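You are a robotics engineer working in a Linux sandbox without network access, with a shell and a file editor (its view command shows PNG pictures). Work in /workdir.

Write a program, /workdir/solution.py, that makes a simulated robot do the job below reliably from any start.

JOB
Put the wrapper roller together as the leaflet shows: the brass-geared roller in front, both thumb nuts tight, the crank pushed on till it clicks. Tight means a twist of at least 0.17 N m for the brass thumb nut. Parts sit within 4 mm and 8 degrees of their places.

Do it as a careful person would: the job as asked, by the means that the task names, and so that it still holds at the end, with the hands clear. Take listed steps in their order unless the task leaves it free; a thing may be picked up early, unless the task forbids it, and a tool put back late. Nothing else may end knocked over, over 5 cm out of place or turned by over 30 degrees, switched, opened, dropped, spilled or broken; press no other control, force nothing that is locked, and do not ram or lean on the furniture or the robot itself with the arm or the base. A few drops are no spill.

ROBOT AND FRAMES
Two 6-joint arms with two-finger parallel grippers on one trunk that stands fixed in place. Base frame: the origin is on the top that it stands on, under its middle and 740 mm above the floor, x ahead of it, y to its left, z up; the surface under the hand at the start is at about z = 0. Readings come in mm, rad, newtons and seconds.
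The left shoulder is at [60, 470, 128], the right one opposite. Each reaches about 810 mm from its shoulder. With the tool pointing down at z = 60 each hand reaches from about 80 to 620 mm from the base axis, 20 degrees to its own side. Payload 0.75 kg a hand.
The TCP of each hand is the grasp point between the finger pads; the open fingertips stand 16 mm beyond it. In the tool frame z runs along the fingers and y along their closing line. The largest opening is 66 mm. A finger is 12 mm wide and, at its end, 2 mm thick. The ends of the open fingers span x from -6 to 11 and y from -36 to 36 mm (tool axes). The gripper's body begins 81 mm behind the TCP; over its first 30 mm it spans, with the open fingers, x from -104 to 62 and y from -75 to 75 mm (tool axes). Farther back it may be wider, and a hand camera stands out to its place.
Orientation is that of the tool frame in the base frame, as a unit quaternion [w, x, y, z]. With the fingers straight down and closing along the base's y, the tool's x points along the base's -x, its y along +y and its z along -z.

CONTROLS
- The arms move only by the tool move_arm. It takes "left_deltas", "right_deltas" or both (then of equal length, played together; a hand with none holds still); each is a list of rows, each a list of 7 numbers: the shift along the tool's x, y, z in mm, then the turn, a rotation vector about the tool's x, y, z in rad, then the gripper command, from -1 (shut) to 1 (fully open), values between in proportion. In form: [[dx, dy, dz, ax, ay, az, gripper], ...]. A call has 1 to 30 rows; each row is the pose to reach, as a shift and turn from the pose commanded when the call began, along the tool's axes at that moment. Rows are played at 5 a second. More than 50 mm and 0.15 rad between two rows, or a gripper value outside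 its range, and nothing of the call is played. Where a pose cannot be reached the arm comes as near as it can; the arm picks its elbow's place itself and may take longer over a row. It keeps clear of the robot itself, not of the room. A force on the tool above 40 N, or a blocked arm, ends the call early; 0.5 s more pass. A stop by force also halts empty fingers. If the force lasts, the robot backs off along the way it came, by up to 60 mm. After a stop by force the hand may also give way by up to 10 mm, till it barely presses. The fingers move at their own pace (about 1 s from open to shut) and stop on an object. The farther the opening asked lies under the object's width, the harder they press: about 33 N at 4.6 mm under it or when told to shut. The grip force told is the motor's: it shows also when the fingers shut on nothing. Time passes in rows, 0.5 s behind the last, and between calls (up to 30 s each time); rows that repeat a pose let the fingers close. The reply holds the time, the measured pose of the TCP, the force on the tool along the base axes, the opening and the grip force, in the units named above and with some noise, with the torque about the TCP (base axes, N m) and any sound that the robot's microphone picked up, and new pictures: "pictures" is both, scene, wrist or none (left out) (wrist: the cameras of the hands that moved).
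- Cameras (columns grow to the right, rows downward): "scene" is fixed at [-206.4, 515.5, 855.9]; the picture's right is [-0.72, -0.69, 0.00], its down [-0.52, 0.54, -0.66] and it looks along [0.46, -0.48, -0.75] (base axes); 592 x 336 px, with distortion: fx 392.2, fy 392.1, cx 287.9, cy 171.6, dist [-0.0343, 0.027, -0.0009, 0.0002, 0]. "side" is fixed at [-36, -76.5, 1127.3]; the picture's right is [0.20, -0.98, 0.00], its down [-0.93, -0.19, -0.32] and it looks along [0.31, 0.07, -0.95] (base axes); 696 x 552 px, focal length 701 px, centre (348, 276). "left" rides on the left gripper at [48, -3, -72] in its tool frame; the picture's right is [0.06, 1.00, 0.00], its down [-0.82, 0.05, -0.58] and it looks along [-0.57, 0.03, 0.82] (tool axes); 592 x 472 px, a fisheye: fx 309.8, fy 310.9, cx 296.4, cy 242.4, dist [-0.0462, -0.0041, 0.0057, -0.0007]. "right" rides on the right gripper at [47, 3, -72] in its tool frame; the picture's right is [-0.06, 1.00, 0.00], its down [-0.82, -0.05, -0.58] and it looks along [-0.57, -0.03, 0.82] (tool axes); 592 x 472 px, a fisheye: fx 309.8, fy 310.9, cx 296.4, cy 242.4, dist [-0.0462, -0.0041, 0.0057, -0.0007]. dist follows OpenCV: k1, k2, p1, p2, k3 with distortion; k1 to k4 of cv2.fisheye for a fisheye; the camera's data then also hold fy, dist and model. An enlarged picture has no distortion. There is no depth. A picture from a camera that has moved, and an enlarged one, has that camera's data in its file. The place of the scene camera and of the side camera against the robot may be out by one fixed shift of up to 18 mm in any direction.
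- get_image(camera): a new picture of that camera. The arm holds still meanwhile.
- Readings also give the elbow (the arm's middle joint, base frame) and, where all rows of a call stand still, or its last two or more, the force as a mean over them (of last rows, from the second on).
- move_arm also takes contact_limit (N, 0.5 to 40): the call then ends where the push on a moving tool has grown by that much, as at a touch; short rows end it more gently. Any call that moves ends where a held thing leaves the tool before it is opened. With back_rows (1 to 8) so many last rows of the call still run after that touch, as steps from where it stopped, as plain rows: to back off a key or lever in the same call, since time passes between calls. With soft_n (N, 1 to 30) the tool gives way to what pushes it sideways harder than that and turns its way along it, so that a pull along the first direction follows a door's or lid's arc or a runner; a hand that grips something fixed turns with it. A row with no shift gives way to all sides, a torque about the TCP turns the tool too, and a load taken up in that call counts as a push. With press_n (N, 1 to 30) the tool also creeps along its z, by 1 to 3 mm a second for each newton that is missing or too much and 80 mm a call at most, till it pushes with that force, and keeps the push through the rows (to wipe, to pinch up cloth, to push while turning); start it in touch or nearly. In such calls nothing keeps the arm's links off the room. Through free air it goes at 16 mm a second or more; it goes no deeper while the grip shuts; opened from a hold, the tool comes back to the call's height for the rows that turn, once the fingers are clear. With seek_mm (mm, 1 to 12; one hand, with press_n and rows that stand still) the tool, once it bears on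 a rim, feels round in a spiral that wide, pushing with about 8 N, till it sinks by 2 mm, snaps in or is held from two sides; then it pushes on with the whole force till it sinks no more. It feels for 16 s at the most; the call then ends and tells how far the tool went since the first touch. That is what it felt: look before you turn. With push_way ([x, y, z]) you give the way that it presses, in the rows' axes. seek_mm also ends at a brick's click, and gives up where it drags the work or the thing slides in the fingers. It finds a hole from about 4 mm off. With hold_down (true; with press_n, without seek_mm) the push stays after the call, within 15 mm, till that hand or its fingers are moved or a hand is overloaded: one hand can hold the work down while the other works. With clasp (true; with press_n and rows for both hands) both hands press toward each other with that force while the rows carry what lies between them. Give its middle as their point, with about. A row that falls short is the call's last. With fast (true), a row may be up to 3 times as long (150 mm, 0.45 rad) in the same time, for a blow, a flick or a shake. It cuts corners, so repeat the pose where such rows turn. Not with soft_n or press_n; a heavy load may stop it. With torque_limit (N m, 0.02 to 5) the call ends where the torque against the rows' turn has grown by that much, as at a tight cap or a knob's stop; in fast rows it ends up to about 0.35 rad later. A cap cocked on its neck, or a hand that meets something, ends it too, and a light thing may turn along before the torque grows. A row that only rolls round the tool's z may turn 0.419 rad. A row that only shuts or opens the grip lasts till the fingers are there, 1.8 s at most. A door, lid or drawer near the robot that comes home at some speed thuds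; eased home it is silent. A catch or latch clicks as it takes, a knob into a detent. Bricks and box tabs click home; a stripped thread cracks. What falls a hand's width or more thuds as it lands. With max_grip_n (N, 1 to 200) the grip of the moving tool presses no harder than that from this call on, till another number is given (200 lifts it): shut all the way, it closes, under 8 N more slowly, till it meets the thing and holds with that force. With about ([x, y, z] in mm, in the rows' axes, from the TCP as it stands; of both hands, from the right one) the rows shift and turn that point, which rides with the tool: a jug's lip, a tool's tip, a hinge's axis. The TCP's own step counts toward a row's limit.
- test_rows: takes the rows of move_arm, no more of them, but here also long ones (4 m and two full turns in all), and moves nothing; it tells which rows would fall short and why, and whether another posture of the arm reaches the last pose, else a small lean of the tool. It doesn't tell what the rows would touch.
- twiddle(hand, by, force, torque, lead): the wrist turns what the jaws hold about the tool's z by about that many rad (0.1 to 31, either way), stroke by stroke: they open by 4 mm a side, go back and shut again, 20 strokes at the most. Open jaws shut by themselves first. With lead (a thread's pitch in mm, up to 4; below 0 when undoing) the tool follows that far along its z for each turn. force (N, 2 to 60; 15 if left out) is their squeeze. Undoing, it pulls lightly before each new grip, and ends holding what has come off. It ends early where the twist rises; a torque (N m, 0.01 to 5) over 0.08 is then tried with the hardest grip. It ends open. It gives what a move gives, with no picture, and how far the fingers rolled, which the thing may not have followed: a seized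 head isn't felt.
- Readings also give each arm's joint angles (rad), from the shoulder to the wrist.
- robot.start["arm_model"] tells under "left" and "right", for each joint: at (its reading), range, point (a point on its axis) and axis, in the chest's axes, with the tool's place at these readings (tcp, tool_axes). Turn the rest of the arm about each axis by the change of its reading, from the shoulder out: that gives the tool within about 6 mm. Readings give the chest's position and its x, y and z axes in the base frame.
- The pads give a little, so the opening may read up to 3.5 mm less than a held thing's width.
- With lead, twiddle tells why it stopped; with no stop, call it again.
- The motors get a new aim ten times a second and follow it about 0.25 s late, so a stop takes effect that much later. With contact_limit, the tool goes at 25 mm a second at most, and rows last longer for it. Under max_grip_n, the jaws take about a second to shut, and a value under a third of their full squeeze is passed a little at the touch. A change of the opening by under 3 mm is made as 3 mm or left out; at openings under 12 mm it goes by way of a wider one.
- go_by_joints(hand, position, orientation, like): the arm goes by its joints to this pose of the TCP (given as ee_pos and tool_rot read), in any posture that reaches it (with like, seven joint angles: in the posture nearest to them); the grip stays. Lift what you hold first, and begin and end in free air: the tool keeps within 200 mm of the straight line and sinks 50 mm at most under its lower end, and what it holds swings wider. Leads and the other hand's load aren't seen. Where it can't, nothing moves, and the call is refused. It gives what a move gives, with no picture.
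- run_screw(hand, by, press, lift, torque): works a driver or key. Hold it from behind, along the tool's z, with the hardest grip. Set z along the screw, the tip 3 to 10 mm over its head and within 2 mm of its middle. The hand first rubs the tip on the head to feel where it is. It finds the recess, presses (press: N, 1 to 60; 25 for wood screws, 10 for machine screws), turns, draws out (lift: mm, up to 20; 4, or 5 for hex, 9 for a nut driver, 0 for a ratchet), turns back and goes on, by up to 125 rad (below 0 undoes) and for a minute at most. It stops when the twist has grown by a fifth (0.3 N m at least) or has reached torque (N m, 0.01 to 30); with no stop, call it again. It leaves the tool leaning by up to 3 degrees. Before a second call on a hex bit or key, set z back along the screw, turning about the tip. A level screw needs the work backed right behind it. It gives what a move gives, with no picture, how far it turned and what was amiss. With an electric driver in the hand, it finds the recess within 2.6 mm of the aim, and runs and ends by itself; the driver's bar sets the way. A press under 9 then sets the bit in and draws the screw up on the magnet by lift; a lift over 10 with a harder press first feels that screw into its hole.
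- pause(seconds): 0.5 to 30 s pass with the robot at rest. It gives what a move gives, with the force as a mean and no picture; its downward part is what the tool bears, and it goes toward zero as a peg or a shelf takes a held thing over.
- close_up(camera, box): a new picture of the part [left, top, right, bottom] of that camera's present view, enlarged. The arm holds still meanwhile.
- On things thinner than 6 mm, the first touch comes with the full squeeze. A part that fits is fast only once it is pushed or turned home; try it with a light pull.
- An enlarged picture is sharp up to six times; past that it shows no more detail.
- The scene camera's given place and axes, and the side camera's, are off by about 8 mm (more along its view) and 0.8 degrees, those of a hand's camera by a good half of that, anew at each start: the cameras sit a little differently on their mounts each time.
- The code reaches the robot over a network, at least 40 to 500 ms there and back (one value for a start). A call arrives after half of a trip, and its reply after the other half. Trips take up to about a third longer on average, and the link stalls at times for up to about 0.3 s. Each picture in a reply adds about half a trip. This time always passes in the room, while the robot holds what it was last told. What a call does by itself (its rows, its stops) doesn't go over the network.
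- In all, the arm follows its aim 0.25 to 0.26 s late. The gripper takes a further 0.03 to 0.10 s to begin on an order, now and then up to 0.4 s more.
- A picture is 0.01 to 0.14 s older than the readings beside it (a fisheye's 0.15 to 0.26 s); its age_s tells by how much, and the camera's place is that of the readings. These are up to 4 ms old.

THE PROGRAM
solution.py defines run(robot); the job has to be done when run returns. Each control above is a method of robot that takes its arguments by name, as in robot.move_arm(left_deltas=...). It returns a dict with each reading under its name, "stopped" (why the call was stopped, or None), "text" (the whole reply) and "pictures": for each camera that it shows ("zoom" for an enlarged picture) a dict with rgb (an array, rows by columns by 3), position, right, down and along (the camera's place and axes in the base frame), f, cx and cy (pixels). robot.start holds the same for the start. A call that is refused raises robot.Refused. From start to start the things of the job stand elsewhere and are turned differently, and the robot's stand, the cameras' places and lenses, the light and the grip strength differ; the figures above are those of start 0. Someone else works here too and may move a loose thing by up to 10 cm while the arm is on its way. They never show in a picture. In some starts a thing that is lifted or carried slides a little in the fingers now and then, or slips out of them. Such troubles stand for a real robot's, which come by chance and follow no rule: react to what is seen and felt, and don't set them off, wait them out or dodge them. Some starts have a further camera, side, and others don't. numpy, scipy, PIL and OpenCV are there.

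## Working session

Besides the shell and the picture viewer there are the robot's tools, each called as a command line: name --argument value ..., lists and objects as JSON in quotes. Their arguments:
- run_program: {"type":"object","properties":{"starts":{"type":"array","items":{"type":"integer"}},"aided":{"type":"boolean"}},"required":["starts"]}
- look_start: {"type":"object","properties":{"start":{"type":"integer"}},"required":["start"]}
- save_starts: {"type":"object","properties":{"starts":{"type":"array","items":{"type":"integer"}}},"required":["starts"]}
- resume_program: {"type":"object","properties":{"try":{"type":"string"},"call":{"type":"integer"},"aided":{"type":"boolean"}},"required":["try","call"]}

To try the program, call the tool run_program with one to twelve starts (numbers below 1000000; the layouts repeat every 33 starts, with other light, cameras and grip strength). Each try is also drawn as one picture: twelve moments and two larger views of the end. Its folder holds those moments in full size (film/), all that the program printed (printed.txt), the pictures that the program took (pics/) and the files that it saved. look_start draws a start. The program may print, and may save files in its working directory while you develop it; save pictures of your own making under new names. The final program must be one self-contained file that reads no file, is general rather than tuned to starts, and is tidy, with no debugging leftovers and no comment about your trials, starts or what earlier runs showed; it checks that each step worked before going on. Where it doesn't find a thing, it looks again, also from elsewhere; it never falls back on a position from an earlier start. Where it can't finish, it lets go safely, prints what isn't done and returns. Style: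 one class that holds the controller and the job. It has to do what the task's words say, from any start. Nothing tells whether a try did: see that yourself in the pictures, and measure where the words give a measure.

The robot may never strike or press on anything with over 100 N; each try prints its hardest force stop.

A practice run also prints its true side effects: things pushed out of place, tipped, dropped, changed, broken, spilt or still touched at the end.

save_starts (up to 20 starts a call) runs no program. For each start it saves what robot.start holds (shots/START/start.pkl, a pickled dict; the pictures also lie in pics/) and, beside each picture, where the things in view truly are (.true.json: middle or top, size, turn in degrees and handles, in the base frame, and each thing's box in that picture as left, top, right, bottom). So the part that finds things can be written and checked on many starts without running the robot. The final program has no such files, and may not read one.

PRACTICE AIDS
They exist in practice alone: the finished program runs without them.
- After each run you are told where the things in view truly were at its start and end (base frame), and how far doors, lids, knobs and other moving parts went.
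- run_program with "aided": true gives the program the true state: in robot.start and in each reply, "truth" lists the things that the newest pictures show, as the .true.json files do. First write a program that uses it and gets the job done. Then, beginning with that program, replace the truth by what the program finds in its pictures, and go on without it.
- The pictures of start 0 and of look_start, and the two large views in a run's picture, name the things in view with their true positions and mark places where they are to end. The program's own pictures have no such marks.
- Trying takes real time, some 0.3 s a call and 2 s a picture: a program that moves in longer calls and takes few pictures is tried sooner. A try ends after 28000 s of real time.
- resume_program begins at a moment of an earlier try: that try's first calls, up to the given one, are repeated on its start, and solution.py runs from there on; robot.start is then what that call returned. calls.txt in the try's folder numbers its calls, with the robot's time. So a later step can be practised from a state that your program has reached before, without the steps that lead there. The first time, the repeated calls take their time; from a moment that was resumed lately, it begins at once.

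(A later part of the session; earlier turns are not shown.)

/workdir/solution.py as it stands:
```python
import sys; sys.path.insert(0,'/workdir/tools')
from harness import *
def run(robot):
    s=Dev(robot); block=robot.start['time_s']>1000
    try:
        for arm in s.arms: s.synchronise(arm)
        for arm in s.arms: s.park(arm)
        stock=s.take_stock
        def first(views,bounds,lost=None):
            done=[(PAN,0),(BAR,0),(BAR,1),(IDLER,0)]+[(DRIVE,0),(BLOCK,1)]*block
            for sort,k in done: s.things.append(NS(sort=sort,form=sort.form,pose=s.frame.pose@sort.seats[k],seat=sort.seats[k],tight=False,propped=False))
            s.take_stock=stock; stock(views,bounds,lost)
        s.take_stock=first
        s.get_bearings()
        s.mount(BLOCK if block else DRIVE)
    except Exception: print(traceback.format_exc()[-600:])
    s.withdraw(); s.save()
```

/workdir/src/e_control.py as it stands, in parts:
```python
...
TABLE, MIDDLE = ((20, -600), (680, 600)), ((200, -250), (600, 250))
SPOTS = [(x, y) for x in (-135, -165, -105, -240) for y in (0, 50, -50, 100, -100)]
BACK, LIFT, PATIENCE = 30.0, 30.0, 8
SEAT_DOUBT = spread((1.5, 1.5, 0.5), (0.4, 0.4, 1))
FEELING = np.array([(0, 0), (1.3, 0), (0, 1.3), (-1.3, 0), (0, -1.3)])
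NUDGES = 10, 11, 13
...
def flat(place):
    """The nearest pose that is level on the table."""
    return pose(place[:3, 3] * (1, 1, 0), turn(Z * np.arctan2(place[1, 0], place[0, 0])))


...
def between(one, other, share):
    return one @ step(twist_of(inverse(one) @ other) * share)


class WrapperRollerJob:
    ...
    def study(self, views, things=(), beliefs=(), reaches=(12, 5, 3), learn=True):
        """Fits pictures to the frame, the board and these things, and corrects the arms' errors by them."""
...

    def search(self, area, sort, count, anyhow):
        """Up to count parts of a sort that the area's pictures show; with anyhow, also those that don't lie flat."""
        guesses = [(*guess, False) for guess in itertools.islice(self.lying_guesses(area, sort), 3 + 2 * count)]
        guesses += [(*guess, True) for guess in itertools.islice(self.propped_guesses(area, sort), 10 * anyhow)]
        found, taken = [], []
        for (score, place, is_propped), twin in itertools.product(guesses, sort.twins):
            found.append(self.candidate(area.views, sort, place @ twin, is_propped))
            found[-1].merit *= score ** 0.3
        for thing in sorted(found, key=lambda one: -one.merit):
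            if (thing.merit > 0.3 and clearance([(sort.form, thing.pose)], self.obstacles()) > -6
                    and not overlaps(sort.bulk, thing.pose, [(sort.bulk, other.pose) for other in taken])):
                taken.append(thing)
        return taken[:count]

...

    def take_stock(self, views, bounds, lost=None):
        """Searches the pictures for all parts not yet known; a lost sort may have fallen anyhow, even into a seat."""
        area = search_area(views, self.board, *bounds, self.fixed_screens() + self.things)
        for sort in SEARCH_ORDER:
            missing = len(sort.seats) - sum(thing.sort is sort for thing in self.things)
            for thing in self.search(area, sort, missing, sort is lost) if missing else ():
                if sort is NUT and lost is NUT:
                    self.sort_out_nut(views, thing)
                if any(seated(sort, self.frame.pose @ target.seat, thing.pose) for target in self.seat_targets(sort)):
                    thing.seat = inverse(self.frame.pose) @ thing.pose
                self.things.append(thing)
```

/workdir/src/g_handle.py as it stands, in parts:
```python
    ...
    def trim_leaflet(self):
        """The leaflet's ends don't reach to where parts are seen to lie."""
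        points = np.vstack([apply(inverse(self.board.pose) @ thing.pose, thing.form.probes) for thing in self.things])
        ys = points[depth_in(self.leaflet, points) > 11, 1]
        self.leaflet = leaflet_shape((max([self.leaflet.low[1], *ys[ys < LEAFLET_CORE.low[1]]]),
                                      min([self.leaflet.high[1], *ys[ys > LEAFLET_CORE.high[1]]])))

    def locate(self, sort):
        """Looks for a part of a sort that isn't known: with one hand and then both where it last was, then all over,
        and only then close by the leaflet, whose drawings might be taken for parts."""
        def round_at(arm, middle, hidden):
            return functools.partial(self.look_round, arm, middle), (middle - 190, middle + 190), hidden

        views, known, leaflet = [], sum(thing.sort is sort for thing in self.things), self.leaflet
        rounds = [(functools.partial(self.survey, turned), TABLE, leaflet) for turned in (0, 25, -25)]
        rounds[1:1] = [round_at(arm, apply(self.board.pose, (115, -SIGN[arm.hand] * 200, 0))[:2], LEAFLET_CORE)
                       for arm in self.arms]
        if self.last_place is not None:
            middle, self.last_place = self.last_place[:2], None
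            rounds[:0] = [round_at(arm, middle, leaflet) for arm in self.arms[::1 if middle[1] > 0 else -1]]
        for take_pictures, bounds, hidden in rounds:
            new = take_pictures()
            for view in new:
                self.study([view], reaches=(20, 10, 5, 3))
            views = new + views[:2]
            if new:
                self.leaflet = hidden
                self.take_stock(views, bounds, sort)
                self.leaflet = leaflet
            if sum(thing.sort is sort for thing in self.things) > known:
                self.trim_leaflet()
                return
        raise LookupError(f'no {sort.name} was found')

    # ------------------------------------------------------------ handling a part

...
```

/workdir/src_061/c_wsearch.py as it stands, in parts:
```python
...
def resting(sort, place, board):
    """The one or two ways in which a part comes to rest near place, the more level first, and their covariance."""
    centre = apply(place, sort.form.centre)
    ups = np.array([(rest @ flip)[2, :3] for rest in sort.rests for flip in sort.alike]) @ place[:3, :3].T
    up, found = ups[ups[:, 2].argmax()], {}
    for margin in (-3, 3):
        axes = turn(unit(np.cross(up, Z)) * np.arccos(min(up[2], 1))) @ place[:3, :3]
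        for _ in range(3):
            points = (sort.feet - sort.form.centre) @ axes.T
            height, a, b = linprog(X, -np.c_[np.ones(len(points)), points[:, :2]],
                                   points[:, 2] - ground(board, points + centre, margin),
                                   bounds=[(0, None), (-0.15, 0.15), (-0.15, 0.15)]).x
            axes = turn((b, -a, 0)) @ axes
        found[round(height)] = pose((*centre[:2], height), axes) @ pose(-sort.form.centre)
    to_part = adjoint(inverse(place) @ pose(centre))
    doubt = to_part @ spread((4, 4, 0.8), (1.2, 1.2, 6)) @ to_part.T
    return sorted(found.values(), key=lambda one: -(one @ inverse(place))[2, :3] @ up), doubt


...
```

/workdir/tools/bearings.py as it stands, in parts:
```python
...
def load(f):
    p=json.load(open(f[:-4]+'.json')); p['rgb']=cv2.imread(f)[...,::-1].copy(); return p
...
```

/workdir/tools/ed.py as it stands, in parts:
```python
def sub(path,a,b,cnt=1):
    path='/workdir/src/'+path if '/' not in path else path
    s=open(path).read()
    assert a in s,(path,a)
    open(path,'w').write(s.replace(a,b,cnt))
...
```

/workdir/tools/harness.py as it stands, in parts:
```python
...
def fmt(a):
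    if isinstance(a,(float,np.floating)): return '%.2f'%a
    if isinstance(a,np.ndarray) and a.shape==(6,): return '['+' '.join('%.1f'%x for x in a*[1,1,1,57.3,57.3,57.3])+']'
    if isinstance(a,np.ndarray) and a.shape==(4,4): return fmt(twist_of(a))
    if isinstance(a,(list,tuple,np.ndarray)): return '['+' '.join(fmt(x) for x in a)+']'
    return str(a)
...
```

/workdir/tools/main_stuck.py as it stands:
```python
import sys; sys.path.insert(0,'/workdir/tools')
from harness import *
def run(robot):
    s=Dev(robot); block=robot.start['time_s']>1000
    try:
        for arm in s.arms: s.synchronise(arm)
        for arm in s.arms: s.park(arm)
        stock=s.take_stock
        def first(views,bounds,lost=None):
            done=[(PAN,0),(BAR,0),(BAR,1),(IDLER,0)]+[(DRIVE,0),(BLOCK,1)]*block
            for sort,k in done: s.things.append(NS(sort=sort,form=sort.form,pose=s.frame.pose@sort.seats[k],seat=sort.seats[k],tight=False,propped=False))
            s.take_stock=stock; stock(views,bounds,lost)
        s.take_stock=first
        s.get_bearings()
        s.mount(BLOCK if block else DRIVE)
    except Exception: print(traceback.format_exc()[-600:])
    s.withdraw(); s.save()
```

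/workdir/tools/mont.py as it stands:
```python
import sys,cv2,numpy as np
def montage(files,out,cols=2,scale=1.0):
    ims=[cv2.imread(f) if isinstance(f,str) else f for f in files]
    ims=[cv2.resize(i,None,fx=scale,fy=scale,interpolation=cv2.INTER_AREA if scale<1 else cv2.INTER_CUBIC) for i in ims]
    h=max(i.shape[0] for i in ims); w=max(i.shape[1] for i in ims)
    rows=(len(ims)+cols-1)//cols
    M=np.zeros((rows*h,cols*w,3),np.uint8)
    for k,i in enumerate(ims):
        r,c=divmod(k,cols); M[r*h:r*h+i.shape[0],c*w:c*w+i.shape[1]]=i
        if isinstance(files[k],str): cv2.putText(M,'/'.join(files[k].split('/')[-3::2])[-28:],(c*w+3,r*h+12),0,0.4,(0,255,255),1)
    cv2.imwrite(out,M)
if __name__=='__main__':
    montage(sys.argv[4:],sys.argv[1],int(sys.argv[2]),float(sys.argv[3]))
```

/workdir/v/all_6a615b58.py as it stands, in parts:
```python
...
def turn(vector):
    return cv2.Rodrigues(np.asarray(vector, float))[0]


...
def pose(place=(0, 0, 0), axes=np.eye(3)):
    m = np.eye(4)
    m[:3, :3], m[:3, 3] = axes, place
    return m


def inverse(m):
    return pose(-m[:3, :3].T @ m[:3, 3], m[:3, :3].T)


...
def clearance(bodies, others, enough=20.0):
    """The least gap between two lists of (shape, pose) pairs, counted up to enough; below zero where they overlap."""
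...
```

resume_program --try "063_start468" --call 315

```text
start 468: the program ran to its end; ended at 864 s after 120 calls; force stops 0; side effects: none; picture: runs/065_start468/film.png
truly, at the start (base frame, mm): steel flour pan middle [267.0, 343.0, 18.0], turned 145.0 degrees; white wiper bar middle [490.0, -397.0, 23.0], turned 83.0 degrees; drive roller middle [490.0, 281.0, 25.0], turned 0.0 degrees; blue bearing block middle [127.0, -63.0, 15.0], turned -2.0 degrees; white wiper bar middle [557.0, -356.0, 15.0], turned 96.0 degrees; idler roller middle [420.0, 292.0, 25.0], turned 0.0 degrees; blue bearing block middle [266.0, 113.0, 23.0], turned 25.0 degrees; yellow hopper middle [213.0, -334.0, 26.0], turned -116.0 degrees; grey gear guard middle [375.0, -195.0, 58.0], turned -90.0 degrees; brass thumb nut middle [274.0, -109.0, 17.0], turned -139.0 degrees; brass thumb nut middle [275.0, -155.0, 17.0], turned -90.0 degrees; crank middle [400.0, -317.0, 19.0], turned 0.0 degrees; delivery label middle [295.0, -650.0, 75.0], turned -90.0 degrees; label feeder middle [321.0, -650.0, 38.0], turned -90.0 degrees; red roller frame middle [415.0, 14.0, 77.0], turned -90.0 degrees; green drying board middle [385.0, 0.0, 11.0], turned -90.0 degrees
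truly, at the end (base frame, mm): steel flour pan middle [414.0, 1.0, 31.0], turned -90.0 degrees; white wiper bar middle [454.0, 0.0, 105.0], turned 90.0 degrees; drive roller middle [555.0, 280.0, 19.0], turned -7.0 degrees; blue bearing block middle [127.0, -63.0, 15.0], turned -2.0 degrees; white wiper bar middle [377.0, 1.0, 105.0], turned 90.0 degrees; idler roller middle [431.0, 6.0, 98.0], turned -180.0 degrees; blue bearing block middle [266.0, 113.0, 23.0], turned 25.0 degrees; yellow hopper middle [213.0, -334.0, 26.0], turned -116.0 degrees; grey gear guard middle [375.0, -195.0, 58.0], turned -90.0 degrees; brass thumb nut middle [274.0, -109.0, 17.0], turned -139.0 degrees; brass thumb nut middle [275.0, -155.0, 17.0], turned -90.0 degrees; crank middle [400.0, -317.0, 19.0], turned 0.0 degrees; delivery label middle [295.0, -650.0, 75.0], turned -90.0 degrees; label feeder middle [321.0, -650.0, 38.0], turned -90.0 degrees; prawn dumpling pack middle [125.0, -665.0, 20.0], turned -87.0 degrees; chicken dumpling pack middle [25.0, -665.0, 20.0], turned -87.0 degrees
^^^^^^^^^^^^^^^^^^^^
  File "/workdir/v/all_6a615b58.py", line 2154, in mount
    self.persist(functools.partial(self.done, sort), functools.partial(self.next_step, sort))
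    ~~~~~~~~~~~~^^^^^^^^^^^^^^^^^^^^^^^^^^^^^^^^^^^^^^^^^^^^^^^^^^^^^^^^^^^^^^^^^^^^^^^^^^^^^
  File "/workdir/v/all_6a615b58.py", line 2142, in persist
    work()
    ~~~~^^
  File "/workdir/v/all_6a615b58.py", line 2128, in next_step
    self.locate(sort)
    ~~~~~~~~~~~^^^^^^
  File "/workdir/v/all_6a615b58.py", line 1691, in locate
    raise LookupError(f'no {sort.name} was found')
LookupError: no drive roller was found

calls 120 pics 36 real 371 cpu 163
```

```bash
cd /workdir && grep -v step runs/065_start468/log.txt | cut -c1-130 | tail -42; sed -n 1,25p tools/show.py; sed -n 394,417p final_064.py
```

```text
  93  764   study r84 [0.1 1.1 0.1 0.1 0.1 -0.1] f:0.91/85 b:0.96/131
  93  764   study l74 [-0.4 0.1 0.0 0.0 0.1 -0.0] f:0.94/62 b:0.95/193
  93  764   study r87 [-0.4 -0.3 -0.3 -0.1 -0.0 0.0] f:0.85/82 b:0.95/184
  93  764   study l77 [-0.2 -0.2 -0.1 -0.0 0.0 -0.0] f:0.93/42 b:0.90/146
  93  764   study r90 [0.1 0.4 0.3 0.0 0.1 0.0] f:0.78/20 b:0.90/136
  93  764   study l80 [-0.2 -0.2 -0.0 -0.0 -0.0 0.0] f:0.93/49 b:0.92/120
  93  764   study r93 [-0.1 0.2 0.4 0.0 0.0 0.0] f:0.91/42 b:0.88/105
  93  764   candidate drive roller False 0.65 0.81 419 0.45 [563.2 285.5 17.2 0.6 18.0 -6.3]
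  93  764   candidate drive roller False 0.57 0.65 426 0.35 [557.5 285.8 17.2 -1.5 23.6 -2.8]
  93  764   candidate drive roller False 0.38 0.45 436 0.06 [559.3 316.2 15.5 0.1 0.4 180.0]
  93  764   candidate drive roller True 0.28 0.27 270 0.10 [174.9 -311.7 135.7 -0.6 -0.1 -25.3]
  93  764   candidate drive roller True 0.25 0.14 448 0.07 [221.2 -169.4 11.3 44.7 0.6 174.2]
  93  764   candidate drive roller True 0.47 0.38 424 0.15 [553.5 280.1 44.1 -1.5 0.5 -6.3]
  93  764   candidate drive roller True 0.22 0.12 469 0.07 [221.2 -160.5 10.4 -17.8 -0.7 -179.1]
  93  764   candidate drive roller True 0.38 0.42 435 0.15 [444.4 123.3 149.9 -5.3 6.0 177.5]
  93  764   candidate drive roller True 0.32 0.37 467 0.05 [451.5 131.4 138.2 -5.2 4.3 174.9]
  93  764   candidate drive roller True 0.21 0.62 214 0.13 [158.2 -454.1 110.7 -4.8 0.3 -18.4]
  93  764   candidate drive roller True 0.30 0.48 586 0.09 [443.3 -73.2 152.8 -1.5 12.7 -1.6]
  93  764   candidate drive roller True 0.22 0.53 215 0.12 [158.2 -454.9 109.1 -5.0 1.9 -18.4]
  93  764   candidate drive roller True 0.19 0.30 292 0.07 [188.2 -347.4 120.7 8.4 1.4 -22.2]
 119  831   study l97 [0.1 0.2 -0.4 0.3 -0.1 -0.0] f:0.96/117 b:0.93/155
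 119  831   study r110 [0.1 -0.8 -0.5 -0.1 -0.1 -0.0] f:0.96/117 b:0.95/144
 119  831   study l100 [-0.2 0.5 -0.1 -0.1 0.0 0.0] f:0.89/66 b:0.91/121
 119  831   study r113 [-0.3 0.3 0.1 0.0 0.0 -0.0] f:0.81/63 b:0.96/134
 119  831   study l103 [-0.3 0.2 0.4 0.0 0.1 -0.1] f:0.94/85 b:0.91/165
 119  831   study r116 [-0.5 -0.1 0.4 0.0 0.1 0.0] f:0.85/81 b:0.91/162
 119  831   study l106 [-0.1 -0.3 0.2 -0.0 0.1 0.0] f:0.94/77 b:0.97/140
 119  831   study r119 [-0.0 0.2 0.2 -0.0 0.0 -0.0] f:0.88/78 b:0.94/139
 119  831   candidate drive roller False 0.54 0.67 368 0.38 [561.9 285.0 20.6 1.1 25.9 -5.7]
 119  831   candidate drive roller False 0.37 0.29 350 0.04 [559.0 315.9 15.8 0.1 0.6 179.6]
 119  831   candidate drive roller False 0.39 0.42 342 0.06 [558.6 325.3 16.0 0.2 1.4 178.7]
 119  831   candidate drive roller False 0.35 0.45 331 0.05 [566.9 325.2 17.6 -0.5 0.9 175.0]
 119  831   candidate drive roller True 0.21 0.23 440 0.05 [221.9 -173.0 7.6 -77.5 7.2 -159.8]
 119  831   candidate drive roller True 0.29 0.26 309 0.10 [105.3 -379.2 91.8 -1.4 1.5 -96.2]
 119  831   candidate drive roller True 0.20 0.13 451 0.04 [221.9 -172.8 7.2 -24.6 7.9 -177.3]
 119  831   candidate drive roller True 0.32 0.29 298 0.13 [115.2 -379.6 97.1 -1.2 1.1 -96.4]
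 119  831   candidate drive roller True 0.63 0.68 371 0.38 [560.1 285.0 23.9 2.1 2.2 -6.3]
 119  831   candidate drive roller True 0.23 0.33 206 0.10 [185.7 -475.6 6.5 4.6 -51.1 -6.7]
 119  831   candidate drive roller True 0.20 0.20 487 0.07 [343.2 -400.1 36.3 37.5 -41.2 85.4]
 119  831   candidate drive roller True 0.45 0.34 374 0.18 [547.7 281.4 60.1 6.1 -0.8 0.2]
 119  831   candidate drive roller True 0.15 0.41 247 0.09 [188.4 -472.1 16.2 12.4 2.0 0.7]
 119  831   candidate drive roller True 0.42 0.35 599 0.15 [461.7 134.2 150.1 -13.2 5.8 178.0]
"""show.py run n1 n2 ... : overlays of the last study of those looks"""
import sys; sys.path.insert(0,'/workdir/tools')
from lib import *
def snapview(d,s):
    rgb=cv2.imread(f'{d}/look%04d.png'%s['n'])[...,::-1].copy()
    v=NS(**s['view']); v.rgb=rgb; v.soft=cv2.GaussianBlur(rgb.astype(np.float32),(0,0),0.7); v.carrier=NS(pose=s['carrier']); v.shows=None
    v.blinds=hand_bodies(pose(),s['gap'])[:4]+[(RAIL,pose())]
    if 'partner' in s: h,q,T,g=s['partner']; v.blinds+=[(f,inverse(s['carrier'])@p) for f,p in hand_bodies(T,g)+link_bodies(h,q)]
    K={k.name:k.form for k in LEAFLET_ORDER}
    th=[NS(form=K.get(n,FRAME if k==0 else BOARD),pose=p) for k,(n,p) in enumerate(s['things'])]
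    return v,th,[NS(form=K[n],pose=p) for n,p in s['screens']]
if __name__=='__main__':
    d=glob.glob('/workdir/runs/%s*'%sys.argv[1])[0]; S=pickle.load(open(d+'/dev.pkl','rb'))['snaps']
    sc=float(os.environ.get('SC',1)); ims=[]
    for n in map(int,sys.argv[2:]):
        s=[x for x in S if x['n']==n][-1]; v,th,scr=snapview(d,s)
        im=draw(v,th,sc,screens=scr); cv2.putText(im,str(n),(5,20),0,.7,(0,255,255),2); ims.append(im)
    montage(ims,'/workdir/v/m.png',min(len(ims),int(os.environ.get('COLS',3))),1)
IDLER, DRIVE = roller_kind('idler', -101.5, ROLLER_X, 'grey'), roller_kind('drive roller', -123.5, -ROLLER_X, 'yellow')
EDGE_HOLDS = [hold for y in (0, 25, -25, 50, -50) for hold in grasps((0, y, 15), X, -Z, 8, 8, fan(45), abs(y) / 60)]
STAND = kind('frame', FRAME, [], [], HALF_TURNS[:1], [0 * X], [], 0)
LEAFLET_ORDER = (PAN, BAR, IDLER, DRIVE, BLOCK, NUT, GUARD, HOPPER, CRANK)
SEARCH_ORDER = (HOPPER, BLOCK, DRIVE, IDLER, NUT, CRANK, PAN, GUARD, BAR)


# ---------------------------------------------------------------- pictures

def ramp(value, low, high):
    return np.clip((value - low) / (high - low), 0, 1)


def likeness(colour, rgb):
    """How well pixels suit a part's colour, from 0 to 1."""
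    r, g, b = np.moveaxis(np.asarray(rgb, np.float32), -1, 0)
    top = np.maximum(np.maximum(r, g), b)
    if colour == 'red':
        return ramp((r - np.maximum(g, b)) / (r + 12), 0.17, 0.33) * ramp((g - b) / (r + 12), 0.36, 0.22)
    if colour == 'blue':
        return ramp((b - r) / (b + 12), 0.27, 0.42) * ramp((b - g) / (b + 12), 0.05, 0.15)
    if colour == 'yellow':
        return ramp((np.minimum(r, g) - b) / (top + 12), 0.27, 0.42)
    if colour == 'green':
```

```bash
cd /workdir && grep -v step runs/065_start468/log.txt | awk '$3=="candidate" && $9>0.25 || $3=="found"' | cut -c1-130; grep -v step runs/065_start468/log.txt | awk '$3=="candidate" && $10>0.2' | cut -c1-130 | grep drive;  grep -v step runs/065_start468/log.txt | awk '$3=="study"{print $1,$4}' | tr '\n' ' '; grep -n "candidate" src/e_control.py; cat > /tmp/r.py <<'EOF'
import sys; sys.path.insert(0,'/workdir/tools')
from harness import *
S=pickle.load(open('/workdir/runs/065_start468/dev.pkl','rb'))['snaps']
x=S[-1]; B=x['things'][1][1]; print(fmt(x['things'][0][1]),fmt(B))
for P in (pose((563.2,285.5,17.2),turn(Z*-6.3*DEG)),pose((560.1,285,23.9),turn(Z*-6.3*DEG))):
    print([round(clearance([(DRIVE.form,P)],[(f,B)]),1) for f in (BOARD,LEAFLET,LEAFLET_CORE)], fmt(inverse(B)@P))
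EOF
python3 /tmp/r.py
```

```text
  27  603   candidate hopper False 0.86 0.50 729 0.63 [222.0 -336.5 4.7 -6.7 1.6 154.3]
  27  603   candidate block False 0.86 0.87 272 0.77 [272.5 112.8 8.0 -0.1 -0.1 115.0]
  27  603   candidate block False 0.95 0.82 252 0.81 [132.7 -64.2 -0.5 1.5 1.3 87.8]
  27  603   candidate drive roller False 0.62 0.74 391 0.40 [563.5 285.5 17.5 1.2 17.7 -5.9]
  27  603   candidate drive roller False 0.15 0.15 483 0.05 [254.0 -156.1 24.1 -0.1 -4.8 176.9]
  27  603   candidate drive roller False 0.43 0.29 403 0.06 [558.6 315.2 16.0 -0.1 1.8 179.0]
  27  603   candidate drive roller False 0.35 0.40 80 0.18 [155.7 -498.1 16.2 -1.3 0.0 -1.2]
  27  603   candidate nut False 0.80 0.98 100 0.70 [281.9 -155.9 8.0 0.9 -0.1 -0.7]
  27  603   candidate nut False 0.70 0.98 94 0.61 [281.1 -110.2 7.9 0.2 -0.6 -0.9]
  27  603   candidate nut False 0.49 0.52 115 0.31 [283.8 -151.9 25.2 179.4 8.3 -1.1]
  27  603   candidate nut False 0.58 0.48 112 0.35 [281.0 -105.0 25.5 176.9 32.0 -1.4]
  27  603   candidate nut False 0.66 0.59 92 0.41 [576.8 407.9 11.7 90.0 -8.3 -17.0]
  27  603   candidate nut False 0.56 0.60 85 0.33 [572.4 386.5 11.8 4.3 120.0 119.0]
  27  603   candidate nut False 0.72 0.40 112 0.44 [289.9 -161.5 20.7 53.8 -95.3 -98.3]
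  27  603   candidate crank False 0.78 0.90 353 0.70 [377.8 -275.7 20.3 0.5 -89.4 0.2]
  27  603   candidate crank False 0.46 0.50 347 0.28 [491.4 -274.8 19.3 -0.6 90.0 0.5]
  27  603   candidate crank False 0.49 0.55 322 0.32 [379.0 -387.9 19.3 126.7 0.8 -127.1]
  27  603   candidate guard False 0.95 0.86 385 0.86 [382.4 -196.3 7.9 -0.1 -0.2 0.2]
  27  603   candidate guard False 0.77 0.81 325 0.67 [382.7 -196.1 8.0 0.3 0.6 -179.7]
  53  656   candidate drive roller False 0.68 0.71 398 0.49 [562.7 284.9 20.3 0.5 25.8 -5.7]
  53  656   candidate drive roller False 0.25 0.15 312 0.09 [332.8 -402.2 23.9 -0.7 -0.7 90.3]
  53  656   candidate drive roller False 0.39 0.34 385 0.07 [558.8 313.0 15.8 27.7 0.8 177.5]
  53  656   candidate drive roller True 0.26 0.18 399 0.09 [221.5 -170.0 8.1 74.3 0.5 163.6]
  53  656   candidate drive roller True 0.26 0.17 406 0.08 [221.7 -171.1 7.0 -27.6 1.9 -177.6]
  53  656   candidate drive roller True 0.22 0.46 157 0.12 [187.3 -476.8 17.6 2.2 -16.9 -3.9]
  53  656   candidate drive roller True 0.22 0.33 149 0.09 [187.4 -476.0 15.7 0.4 -50.3 -2.7]
  53  656   candidate drive roller True 0.22 0.17 491 0.06 [252.0 -161.7 5.5 79.4 -1.3 -160.9]
  53  656   candidate drive roller True 0.21 0.31 319 0.08 [176.7 -317.1 134.1 -4.4 1.0 -24.4]
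  53  656   candidate drive roller True 0.22 0.21 329 0.08 [343.4 -402.4 23.3 38.3 -39.4 84.3]
  53  656   candidate drive roller True 0.31 0.19 327 0.11 [344.1 -403.2 34.4 15.3 -12.6 84.6]
  53  656   candidate drive roller True 0.46 0.46 403 0.18 [549.7 281.4 51.7 -8.8 6.4 -9.4]
  53  656   candidate drive roller True 0.23 0.53 103 0.14 [159.9 -466.1 29.9 -4.2 0.4 -3.9]
  60  697   candidate drive roller False 0.40 0.29 483 0.05 [559.3 253.7 21.0 -30.6 0.7 -170.1]
  60  697   candidate drive roller False 0.45 0.56 474 0.08 [557.8 285.9 18.1 -39.8 1.3 -173.2]
  60  697   candidate drive roller True 0.45 0.45 467 0.18 [555.8 281.2 43.8 -6.0 -1.7 -6.9]
  60  697   candidate drive roller True 0.68 0.73 445 0.42 [562.4 285.7 19.9 -1.1 1.1 -6.0]
  60  697   candidate drive roller True 0.34 0.50 429 0.08 [605.4 204.7 87.8 38.9 -37.5 -82.9]
  60  697   candidate drive roller True 0.43 0.30 459 0.08 [545.4 137.1 88.6 3.3 58.2 161.3]
  60  697   candidate drive roller True 0.35 0.38 399 0.08 [624.6 206.4 94.6 42.4 -37.0 -81.8]
  60  697   candidate drive roller True 0.43 0.45 409 0.12 [620.0 204.9 97.7 43.8 -48.3 -83.3]
  60  697   candidate drive roller True 0.26 0.52 486 0.12 [450.8 63.8 126.0 1.0 3.7 -90.6]
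  60  697   candidate drive roller True 0.32 0.43 542 0.11 [446.8 69.5 142.7 0.7 1.1 -80.9]
  67  718   candidate drive roller True 0.39 0.26 352 0.05 [546.6 -105.3 95.3 41.7 -1.3 -0.0]
  67  718   candidate drive roller True 0.28 0.21 396 0.03 [538.2 -151.5 100.1 53.8 0.1 1.0]
  67  718   candidate drive roller True 0.34 0.22 420 0.04 [562.3 -143.3 96.1 51.8 -5.5 -13.5]
  67  718   candidate drive roller True 0.29 0.23 414 0.03 [560.9 -253.3 14.1 1.2 -17.1 0.2]
  93  764   candidate drive roller False 0.65 0.81 419 0.45 [563.2 285.5 17.2 0.6 18.0 -6.3]
  93  764   candidate drive roller False 0.57 0.65 426 0.35 [557.5 285.8 17.2 -1.5 23.6 -2.8]
  93  764   candidate drive roller False 0.38 0.45 436 0.06 [559.3 316.2 15.5 0.1 0.4 180.0]
  93  764   candidate drive roller True 0.28 0.27 270 0.10 [174.9 -311.7 135.7 -0.6 -0.1 -25.3]
  93  764   candidate drive roller True 0.25 0.14 448 0.07 [221.2 -169.4 11.3 44.7 0.6 174.2]
  93  764   candidate drive roller True 0.47 0.38 424 0.15 [553.5 280.1 44.1 -1.5 0.5 -6.3]
  93  764   candidate drive roller True 0.22 0.12 469 0.07 [221.2 -160.5 10.4 -17.8 -0.7 -179.1]
  93  764   candidate drive roller True 0.38 0.42 435 0.15 [444.4 123.3 149.9 -5.3 6.0 177.5]
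  93  764   candidate drive roller True 0.32 0.37 467 0.05 [451.5 131.4 138.2 -5.2 4.3 174.9]
  93  764   candidate drive roller True 0.21 0.62 214 0.13 [158.2 -454.1 110.7 -4.8 0.3 -18.4]
  93  764   candidate drive roller True 0.30 0.48 586 0.09 [443.3 -73.2 152.8 -1.5 12.7 -1.6]
  93  764   candidate drive roller True 0.22 0.53 215 0.12 [158.2 -454.9 109.1 -5.0 1.9 -18.4]
  93  764   candidate drive roller True 0.19 0.30 292 0.07 [188.2 -347.4 120.7 8.4 1.4 -22.2]
 119  831   candidate drive roller False 0.54 0.67 368 0.38 [561.9 285.0 20.6 1.1 25.9 -5.7]
 119  831   candidate drive roller False 0.37 0.29 350 0.04 [559.0 315.9 15.8 0.1 0.6 179.6]
 119  831   candidate drive roller False 0.39 0.42 342 0.06 [558.6 325.3 16.0 0.2 1.4 178.7]
 119  831   candidate drive roller False 0.35 0.45 331 0.05 [566.9 325.2 17.6 -0.5 0.9 175.0]
 119  831   candidate drive roller True 0.21 0.23 440 0.05 [221.9 -173.0 7.6 -77.5 7.2 -159.8]
 119  831   candidate drive roller True 0.29 0.26 309 0.10 [105.3 -379.2 91.8 -1.4 1.5 -96.2]
 119  831   candidate drive roller True 0.20 0.13 451 0.04 [221.9 -172.8 7.2 -24.6 7.9 -177.3]
 119  831   candidate drive roller True 0.32 0.29 298 0.13 [115.2 -379.6 97.1 -1.2 1.1 -96.4]
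 119  831   candidate drive roller True 0.63 0.68 371 0.38 [560.1 285.0 23.9 2.1 2.2 -6.3]
 119  831   candidate drive roller True 0.23 0.33 206 0.10 [185.7 -475.6 6.5 4.6 -51.1 -6.7]
 119  831   candidate drive roller True 0.20 0.20 487 0.07 [343.2 -400.1 36.3 37.5 -41.2 85.4]
 119  831   candidate drive roller True 0.45 0.34 374 0.18 [547.7 281.4 60.1 6.1 -0.8 0.2]
 119  831   candidate drive roller True 0.15 0.41 247 0.09 [188.4 -472.1 16.2 12.4 2.0 0.7]
 119  831   candidate drive roller True 0.42 0.35 599 0.15 [461.7 134.2 150.1 -13.2 5.8 178.0]
  27  603   candidate drive roller False 0.62 0.74 391 0.40 [563.5 285.5 17.5 1.2 17.7 -5.9]
  53  656   candidate drive roller False 0.68 0.71 398 0.49 [562.7 284.9 20.3 0.5 25.8 -5.7]
  60  697   candidate drive roller True 0.68 0.73 445 0.42 [562.4 285.7 19.9 -1.1 1.1 -6.0]
  93  764   candidate drive roller False 0.65 0.81 419 0.45 [563.2 285.5 17.2 0.6 18.0 -6.3]
  93  764   candidate drive roller False 0.57 0.65 426 0.35 [557.5 285.8 17.2 -1.5 23.6 -2.8]
 119  831   candidate drive roller False 0.54 0.67 368 0.38 [561.9 285.0 20.6 1.1 25.9 -5.7]
 119  831   candidate drive roller True 0.63 0.68 371 0.38 [560.1 285.0 23.9 2.1 2.2 -6.3]
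27 l5 27 l8 27 r21 27 l11 27 r24 27 l14 27 r27 27 l5 27 r18 27 l8 27 r21 27 l11 27 r24 27 l14 27 r27 53 l31 53 r44 53 l34 53 r47 53 l37 53 r50 53 l40 53 r53 60 l57 60 l60 67 r64 67 r67 93 l71 93 r84 93 l74 93 r87 93 l77 93 r90 93 l80 93 r93 119 l97 119 r110 119 l100 119 r113 119 l103 119 r116 119 l106 119 r119 425:    def candidate(self, views, sort, place, is_propped=False, instead_of=None):
435:        self.log('  candidate', sort.name, is_propped, thing.support, thing.detail, thing.count, thing.merit, thing.pose)  # DEV
441:            options = [self.candidate(views, NUT, place, instead_of=nut)
457:            found.append(self.candidate(area.views, sort, place @ twin, is_propped))
[422.4 -0.3 0.0 -0.0 -0.0 0.0] [421.6 -0.0 0.0 0.0 0.0 0.1]
[np.float64(-2.1), np.float64(-25.7), np.float64(-2.4)] [142.0 285.3 17.2 0.0 0.0 -6.4]
[np.float64(1.9), np.float64(-21.2), np.float64(2.0)] [138.9 284.8 23.9 0.0 0.0 -6.4]
```

```bash
cd /workdir && cat > /tmp/e4.py <<'EOF'
import sys; sys.path.insert(0,'/workdir/tools')
from ed import *
between('g_handle.py','    def locate(self, sort):','    # ------------------------------------------------------------ handling a part','''    def locate(self, sort):
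        """Looks for a part of a sort that isn't known: with one hand and then both where it last was, then all over.

        Only the last rounds take in faint sightings, and those close by the leaflet, whose drawings may mislead."""
        rounds = [(functools.partial(self.survey, turned), TABLE, turned != 0) for turned in (0, 25, -25)]
        if self.last_place is not None:
            middle, self.last_place = self.last_place[:2], None
            rounds[:0] = [(functools.partial(self.look_round, arm, middle), (middle - 190, middle + 190), False)
                          for arm in self.arms[::1 if middle[1] > 0 else -1]]
        views, known, leaflet = [], sum(thing.sort is sort for thing in self.things), self.leaflet
        for take_pictures, bounds, lenient in rounds:
            new = take_pictures()
            for view in new:
                self.study([view], reaches=(20, 10, 5, 3))
            views = new + views[:2]
            if new:
                self.leaflet = LEAFLET_CORE if lenient else leaflet
                self.take_stock(views, bounds, sort, FAINT if lenient else PLAIN)
                self.leaflet = leaflet
            if sum(thing.sort is sort for thing in self.things) > known:
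                self.trim_leaflet()
                return
        raise LookupError(f'no {sort.name} was found')

''')
sub('e_control.py','def take_stock(self, views, bounds, lost=None):','def take_stock(self, views, bounds, lost=None, least=PLAIN):')
sub('e_control.py','self.search(area, sort, missing, sort is lost) if','self.search(area, sort, missing, sort is lost, least) if')
sub('e_control.py','def search(self, area, sort, count, anyhow):','def search(self, area, sort, count, anyhow, least):')
sub('e_control.py','''that the area's pictures show; with anyhow, also those that don't lie flat."""''','''that the area's pictures show with more than the least merit; with anyhow, also
        those that don't lie flat."""''')
sub('e_control.py','thing.merit > 0.3 and','thing.merit > least and')
sub('e_control.py','BACK, LIFT, PATIENCE = 30.0, 30.0, 8\n','BACK, LIFT, PATIENCE = 30.0, 30.0, 8\nPLAIN, FAINT = 0.3, 0.22  # merits of a sighting\n')
sub('c_wsearch.py','''            axes = turn((b, -a, 0)) @ axes
''','''            tilt, axle = np.array((b, -a, 0)), axes[:, 1] * (sort in (IDLER, DRIVE))
            axes = turn(tilt - axle * (tilt @ axle)) @ axes
''')
EOF
python3 /tmp/e4.py && sed -i 's/def first(views,bounds,lost=None):/def first(views,bounds,lost=None,least=0.3):/' tools/main_stuck.py && cp tools/main_stuck.py solution.py && python3 -c "import solution"
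```

```text
(no output)
```

resume_program --try "063_start468" --call 315

```text
start 468: the program ran to its end; ended at 1046 s after 265 calls; force stops 0; side effects: none; picture: runs/066_start468/film.png
truly, at the start (base frame, mm): steel flour pan middle [267.0, 343.0, 18.0], turned 145.0 degrees; white wiper bar middle [490.0, -397.0, 23.0], turned 83.0 degrees; drive roller middle [490.0, 281.0, 25.0], turned 0.0 degrees; blue bearing block middle [127.0, -63.0, 15.0], turned -2.0 degrees; white wiper bar middle [557.0, -356.0, 15.0], turned 96.0 degrees; idler roller middle [420.0, 292.0, 25.0], turned 0.0 degrees; blue bearing block middle [266.0, 113.0, 23.0], turned 25.0 degrees; yellow hopper middle [213.0, -334.0, 26.0], turned -116.0 degrees; grey gear guard middle [375.0, -195.0, 58.0], turned -90.0 degrees; brass thumb nut middle [274.0, -109.0, 17.0], turned -139.0 degrees; brass thumb nut middle [275.0, -155.0, 17.0], turned -90.0 degrees; crank middle [400.0, -317.0, 19.0], turned 0.0 degrees; delivery label middle [295.0, -650.0, 75.0], turned -90.0 degrees; label feeder middle [321.0, -650.0, 38.0], turned -90.0 degrees; red roller frame middle [415.0, 14.0, 77.0], turned -90.0 degrees; green drying board middle [385.0, 0.0, 11.0], turned -90.0 degrees
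truly, at the end (base frame, mm): steel flour pan middle [414.0, 1.0, 31.0], turned -90.0 degrees; white wiper bar middle [453.0, 0.0, 105.0], turned 90.0 degrees; drive roller middle [399.0, -6.0, 98.0], turned 0.0 degrees; blue bearing block middle [127.0, -63.0, 15.0], turned -2.0 degrees; white wiper bar middle [377.0, 1.0, 105.0], turned 90.0 degrees; idler roller middle [431.0, 6.0, 98.0], turned -180.0 degrees; blue bearing block middle [266.0, 113.0, 23.0], turned 25.0 degrees; yellow hopper middle [213.0, -334.0, 26.0], turned -116.0 degrees; grey gear guard middle [375.0, -195.0, 58.0], turned -90.0 degrees; brass thumb nut middle [274.0, -109.0, 17.0], turned -139.0 degrees; brass thumb nut middle [275.0, -155.0, 17.0], turned -90.0 degrees; crank middle [400.0, -318.0, 19.0], turned 0.0 degrees; delivery label middle [295.0, -650.0, 75.0], turned -90.0 degrees; label feeder middle [321.0, -650.0, 38.0], turned -90.0 degrees; prawn dumpling pack middle [125.0, -665.0, 20.0], turned -87.0 degrees; chicken dumpling pack middle [25.0, -665.0, 20.0], turned -87.0 degrees
Mishap: the drive roller did not go in
Mishap: the drive roller did not go in
Mishap: the drive roller did not go in
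Mishap: the drive roller did not go in
calls 265 pics 53 real 623 cpu 141
```

```bash
cd /workdir && cp final_064.py solution.py; grep -v "step\|candidate" runs/066_start468/log.txt | awk '$1>=86' | grep -v "study" | cut -c1-150 | head -60
```

```text
  92  772   at grasp [0.0 -0.1 0.2 -0.1 -0.1 0.1]
  93  773   shut [1.3 -0.6 3.1 -0.1 -0.0 0.0] 29.40
  94  775 DELIVER drive roller left 1.18 to [406.5 -0.9 98.0 0.0 -30.0 0.1] 0 44
  96  784   lookout 52 1.99
 100  790   hold [-1.2 0.1 1.1 -0.1 -0.6 -0.1] 29.40 at [-17.7 -8.3 139.4 -1.0 -30.2 -0.5] None
 104  797   align 4.52 1.10
 107  798   hold [-0.6 0.0 0.0 0.1 0.2 -0.2] 29.40 at [-15.0 -5.4 139.2 -0.1 -29.9 0.1] None
 108  800   align 1.74 0.79
 115  807   short 39.36 None
 115  807 TROUBLE the drive roller did not go in
 118  811 DELIVER drive roller left 1.11 to [406.3 -0.9 98.0 -0.0 -30.0 -0.0] 0 44
 120  816   lookout 52 1.99
 124  822   hold [0.4 0.1 -0.1 0.0 -0.3 0.1] 29.40 at [-17.2 -5.7 137.5 -0.1 -29.6 -0.5] None
 126  826   align 2.09 1.07
 133  832   short 39.57 None
 133  832 TROUBLE the drive roller did not go in
 136  836 DELIVER drive roller left 1.07 to [406.1 -1.1 98.0 -0.0 -30.0 -0.0] 0 44
 138  842   lookout 52 1.99
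 142  848   hold [-0.2 -0.1 -0.4 0.3 0.5 -0.2] 29.40 at [-17.0 -5.8 136.7 0.2 -29.8 -0.1] None
 144  852   align 2.45 0.57
 151  858   short 39.94 None
 151  858 TROUBLE the drive roller did not go in
 154  862 DELIVER drive roller left 1.12 to [406.1 -1.0 98.0 -0.0 -30.0 -0.1] 0 44
 156  868   lookout 52 1.99
 160  874   hold [0.2 0.2 0.7 -0.1 -0.5 0.3] 29.40 at [-16.5 -5.2 136.6 -0.0 -30.3 -1.1] None
 162  877   align 1.97 1.02
 169  884   short 39.80 None
 169  884 TROUBLE the drive roller did not go in
 172  887 DELIVER drive roller left 6.16 to [181.6 99.3 16.0 0.0 0.0 0.1] 0 35
 174  911   lookout 46 1.93
 178  917   hold [-0.7 0.6 -3.5 -0.1 0.3 -0.3] 29.40 at [-243.2 94.8 45.6 -0.6 0.3 0.3] None
 179  919   align 9.62 1.88
 182  920   hold [0.5 -0.3 0.8 0.3 1.1 0.6] 29.40 at [-242.9 95.5 35.5 0.9 -0.3 -0.6] None
 183  922   align 1.67 1.02
 191  928   short 2.14 None
 199  936 PLAN drive roller [191.4 97.7 15.0 0.1 0.0 0.7] right 3.26 open 54 to [407.6 -0.6 98.0 -0.0 15.0 0.1] 30 44
 203  952   seen [0.2 -2.0 0.7 0.7 0.4 -0.0]
 207  957   at grasp [-1.0 0.2 -0.3 -0.0 0.0 0.0]
 208  959   shut [0.0 0.4 0.4 -0.0 0.1 0.0] 29.40
 209  960 DELIVER drive roller right 2.52 to [407.7 -0.8 98.0 -0.0 15.0 0.1] 30 44
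 210  966   lookout 69 1.64
 214  972   hold [1.1 0.0 0.2 0.1 -0.4 -0.0] 29.40 at [-11.8 -2.2 136.2 -0.1 14.7 0.1] None
 217  976   align 4.67 1.03
 220  977   hold [0.1 0.0 -0.1 0.1 0.1 0.1] 29.40 at [-16.4 -3.1 138.1 0.2 15.0 0.0] None
 221  979   align 1.39 0.49
 223  981   short 0.73 None
 230  988   left at drive roller free 0.82 [-16.0 -1.1 98.7 -0.2 15.9 0.1] seat 0.82 203 [-16.1 -1.1 98.5 -0.1 15.0 0.1] None
 238 1004   ends 0.52 0.14
 238 1004   bar 38.10 0.14 0.52 None
 238 1004   ends 0.66 5.44
 238 1004   bar -38.10 5.44 0.66 None
 250 1023   pinched left 18 6.90 [0.7 -0.1 2.4 -0.0 0.2 -0.4] None
 264 1042   ends 0.70 0.76
 264 1042   bar -38.10 0.76 0.70 None
 264 1042   ends 0.54 0.05
 264 1042   bar 38.10 0.05 0.54 None
```

```bash
cd /workdir && grep -v "candidate\|study" runs/066_start468/log.txt | awk '$1>=70 && $1<=115' | cut -c1-150 | head -40; ls runs/066_start468/look01[01]*.png; python3 tools/mont.py v/m.png 2 0.9 runs/066_start468/look0106.png runs/066_start468/look0107.png
```

```text
  79  724 MARK step drive roller
  79  724 PLAN drive roller [562.2 284.9 20.4 1.5 30.4 -7.0] left 3.88 open 54 to [406.9 -0.7 98.0 0.0 -30.0 0.0] 0 44
  83  760   seen [1.2 2.3 0.1 -1.0 0.2 0.3]
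  91  771     step 11.05 [0.15 -0.03 0.64] [-0.46 -0.10 0.10] [1.60 0.20 3.60]
  92  772     step -0.11 [-0.12 0.02 -0.08] [-0.46 -0.10 0.10] [1.80 -0.30 2.30]
  92  772   at grasp [0.0 -0.1 0.2 -0.1 -0.1 0.1]
  93  773   shut [1.3 -0.6 3.1 -0.1 -0.0 0.0] 29.40
  94  775 MARK step drive roller
  94  775 DELIVER drive roller left 1.18 to [406.5 -0.9 98.0 0.0 -30.0 0.1] 0 44
  96  784   lookout 52 1.99
 100  790   hold [-1.2 0.1 1.1 -0.1 -0.6 -0.1] 29.40 at [-17.7 -8.3 139.4 -1.0 -30.2 -0.5] None
 104  797   align 4.52 1.10
 107  798   hold [-0.6 0.0 0.0 0.1 0.2 -0.2] 29.40 at [-15.0 -5.4 139.2 -0.1 -29.9 0.1] None
 108  800   align 1.74 0.79
 109  801     step 35.99 [0.75 0.28 3.40] [0.00 0.00 0.00] [-1.10 2.70 2.10]
 110  802     step 30.99 [0.92 0.34 8.48] [-0.36 -0.12 -0.00] [-2.90 4.30 5.60]
 111  803     step 30.99 [0.64 0.23 8.38] [-0.86 -0.28 -0.00] [-1.00 2.40 -0.60]
 112  804     step 30.99 [1.41 -0.59 8.41] [-1.21 -0.38 -0.00] [-3.90 9.00 1.10]
 113  805     step 30.99 [1.17 -0.43 8.34] [-1.45 -0.49 -0.00] [4.80 -7.50 -2.60]
 114  806     step 30.99 [-0.50 -0.09 8.28] [-2.52 -0.82 -0.00] [6.50 -10.30 -2.30]
 115  807     step 30.99 [0.25 -0.10 8.38] [-2.87 -0.40 -0.00] [1.20 -2.40 0.80]
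 115  807   short 39.36 None
 115  807 TROUBLE the drive roller did not go in
runs/066_start468/look0100.png
runs/066_start468/look0106.png
runs/066_start468/look0107.png
```

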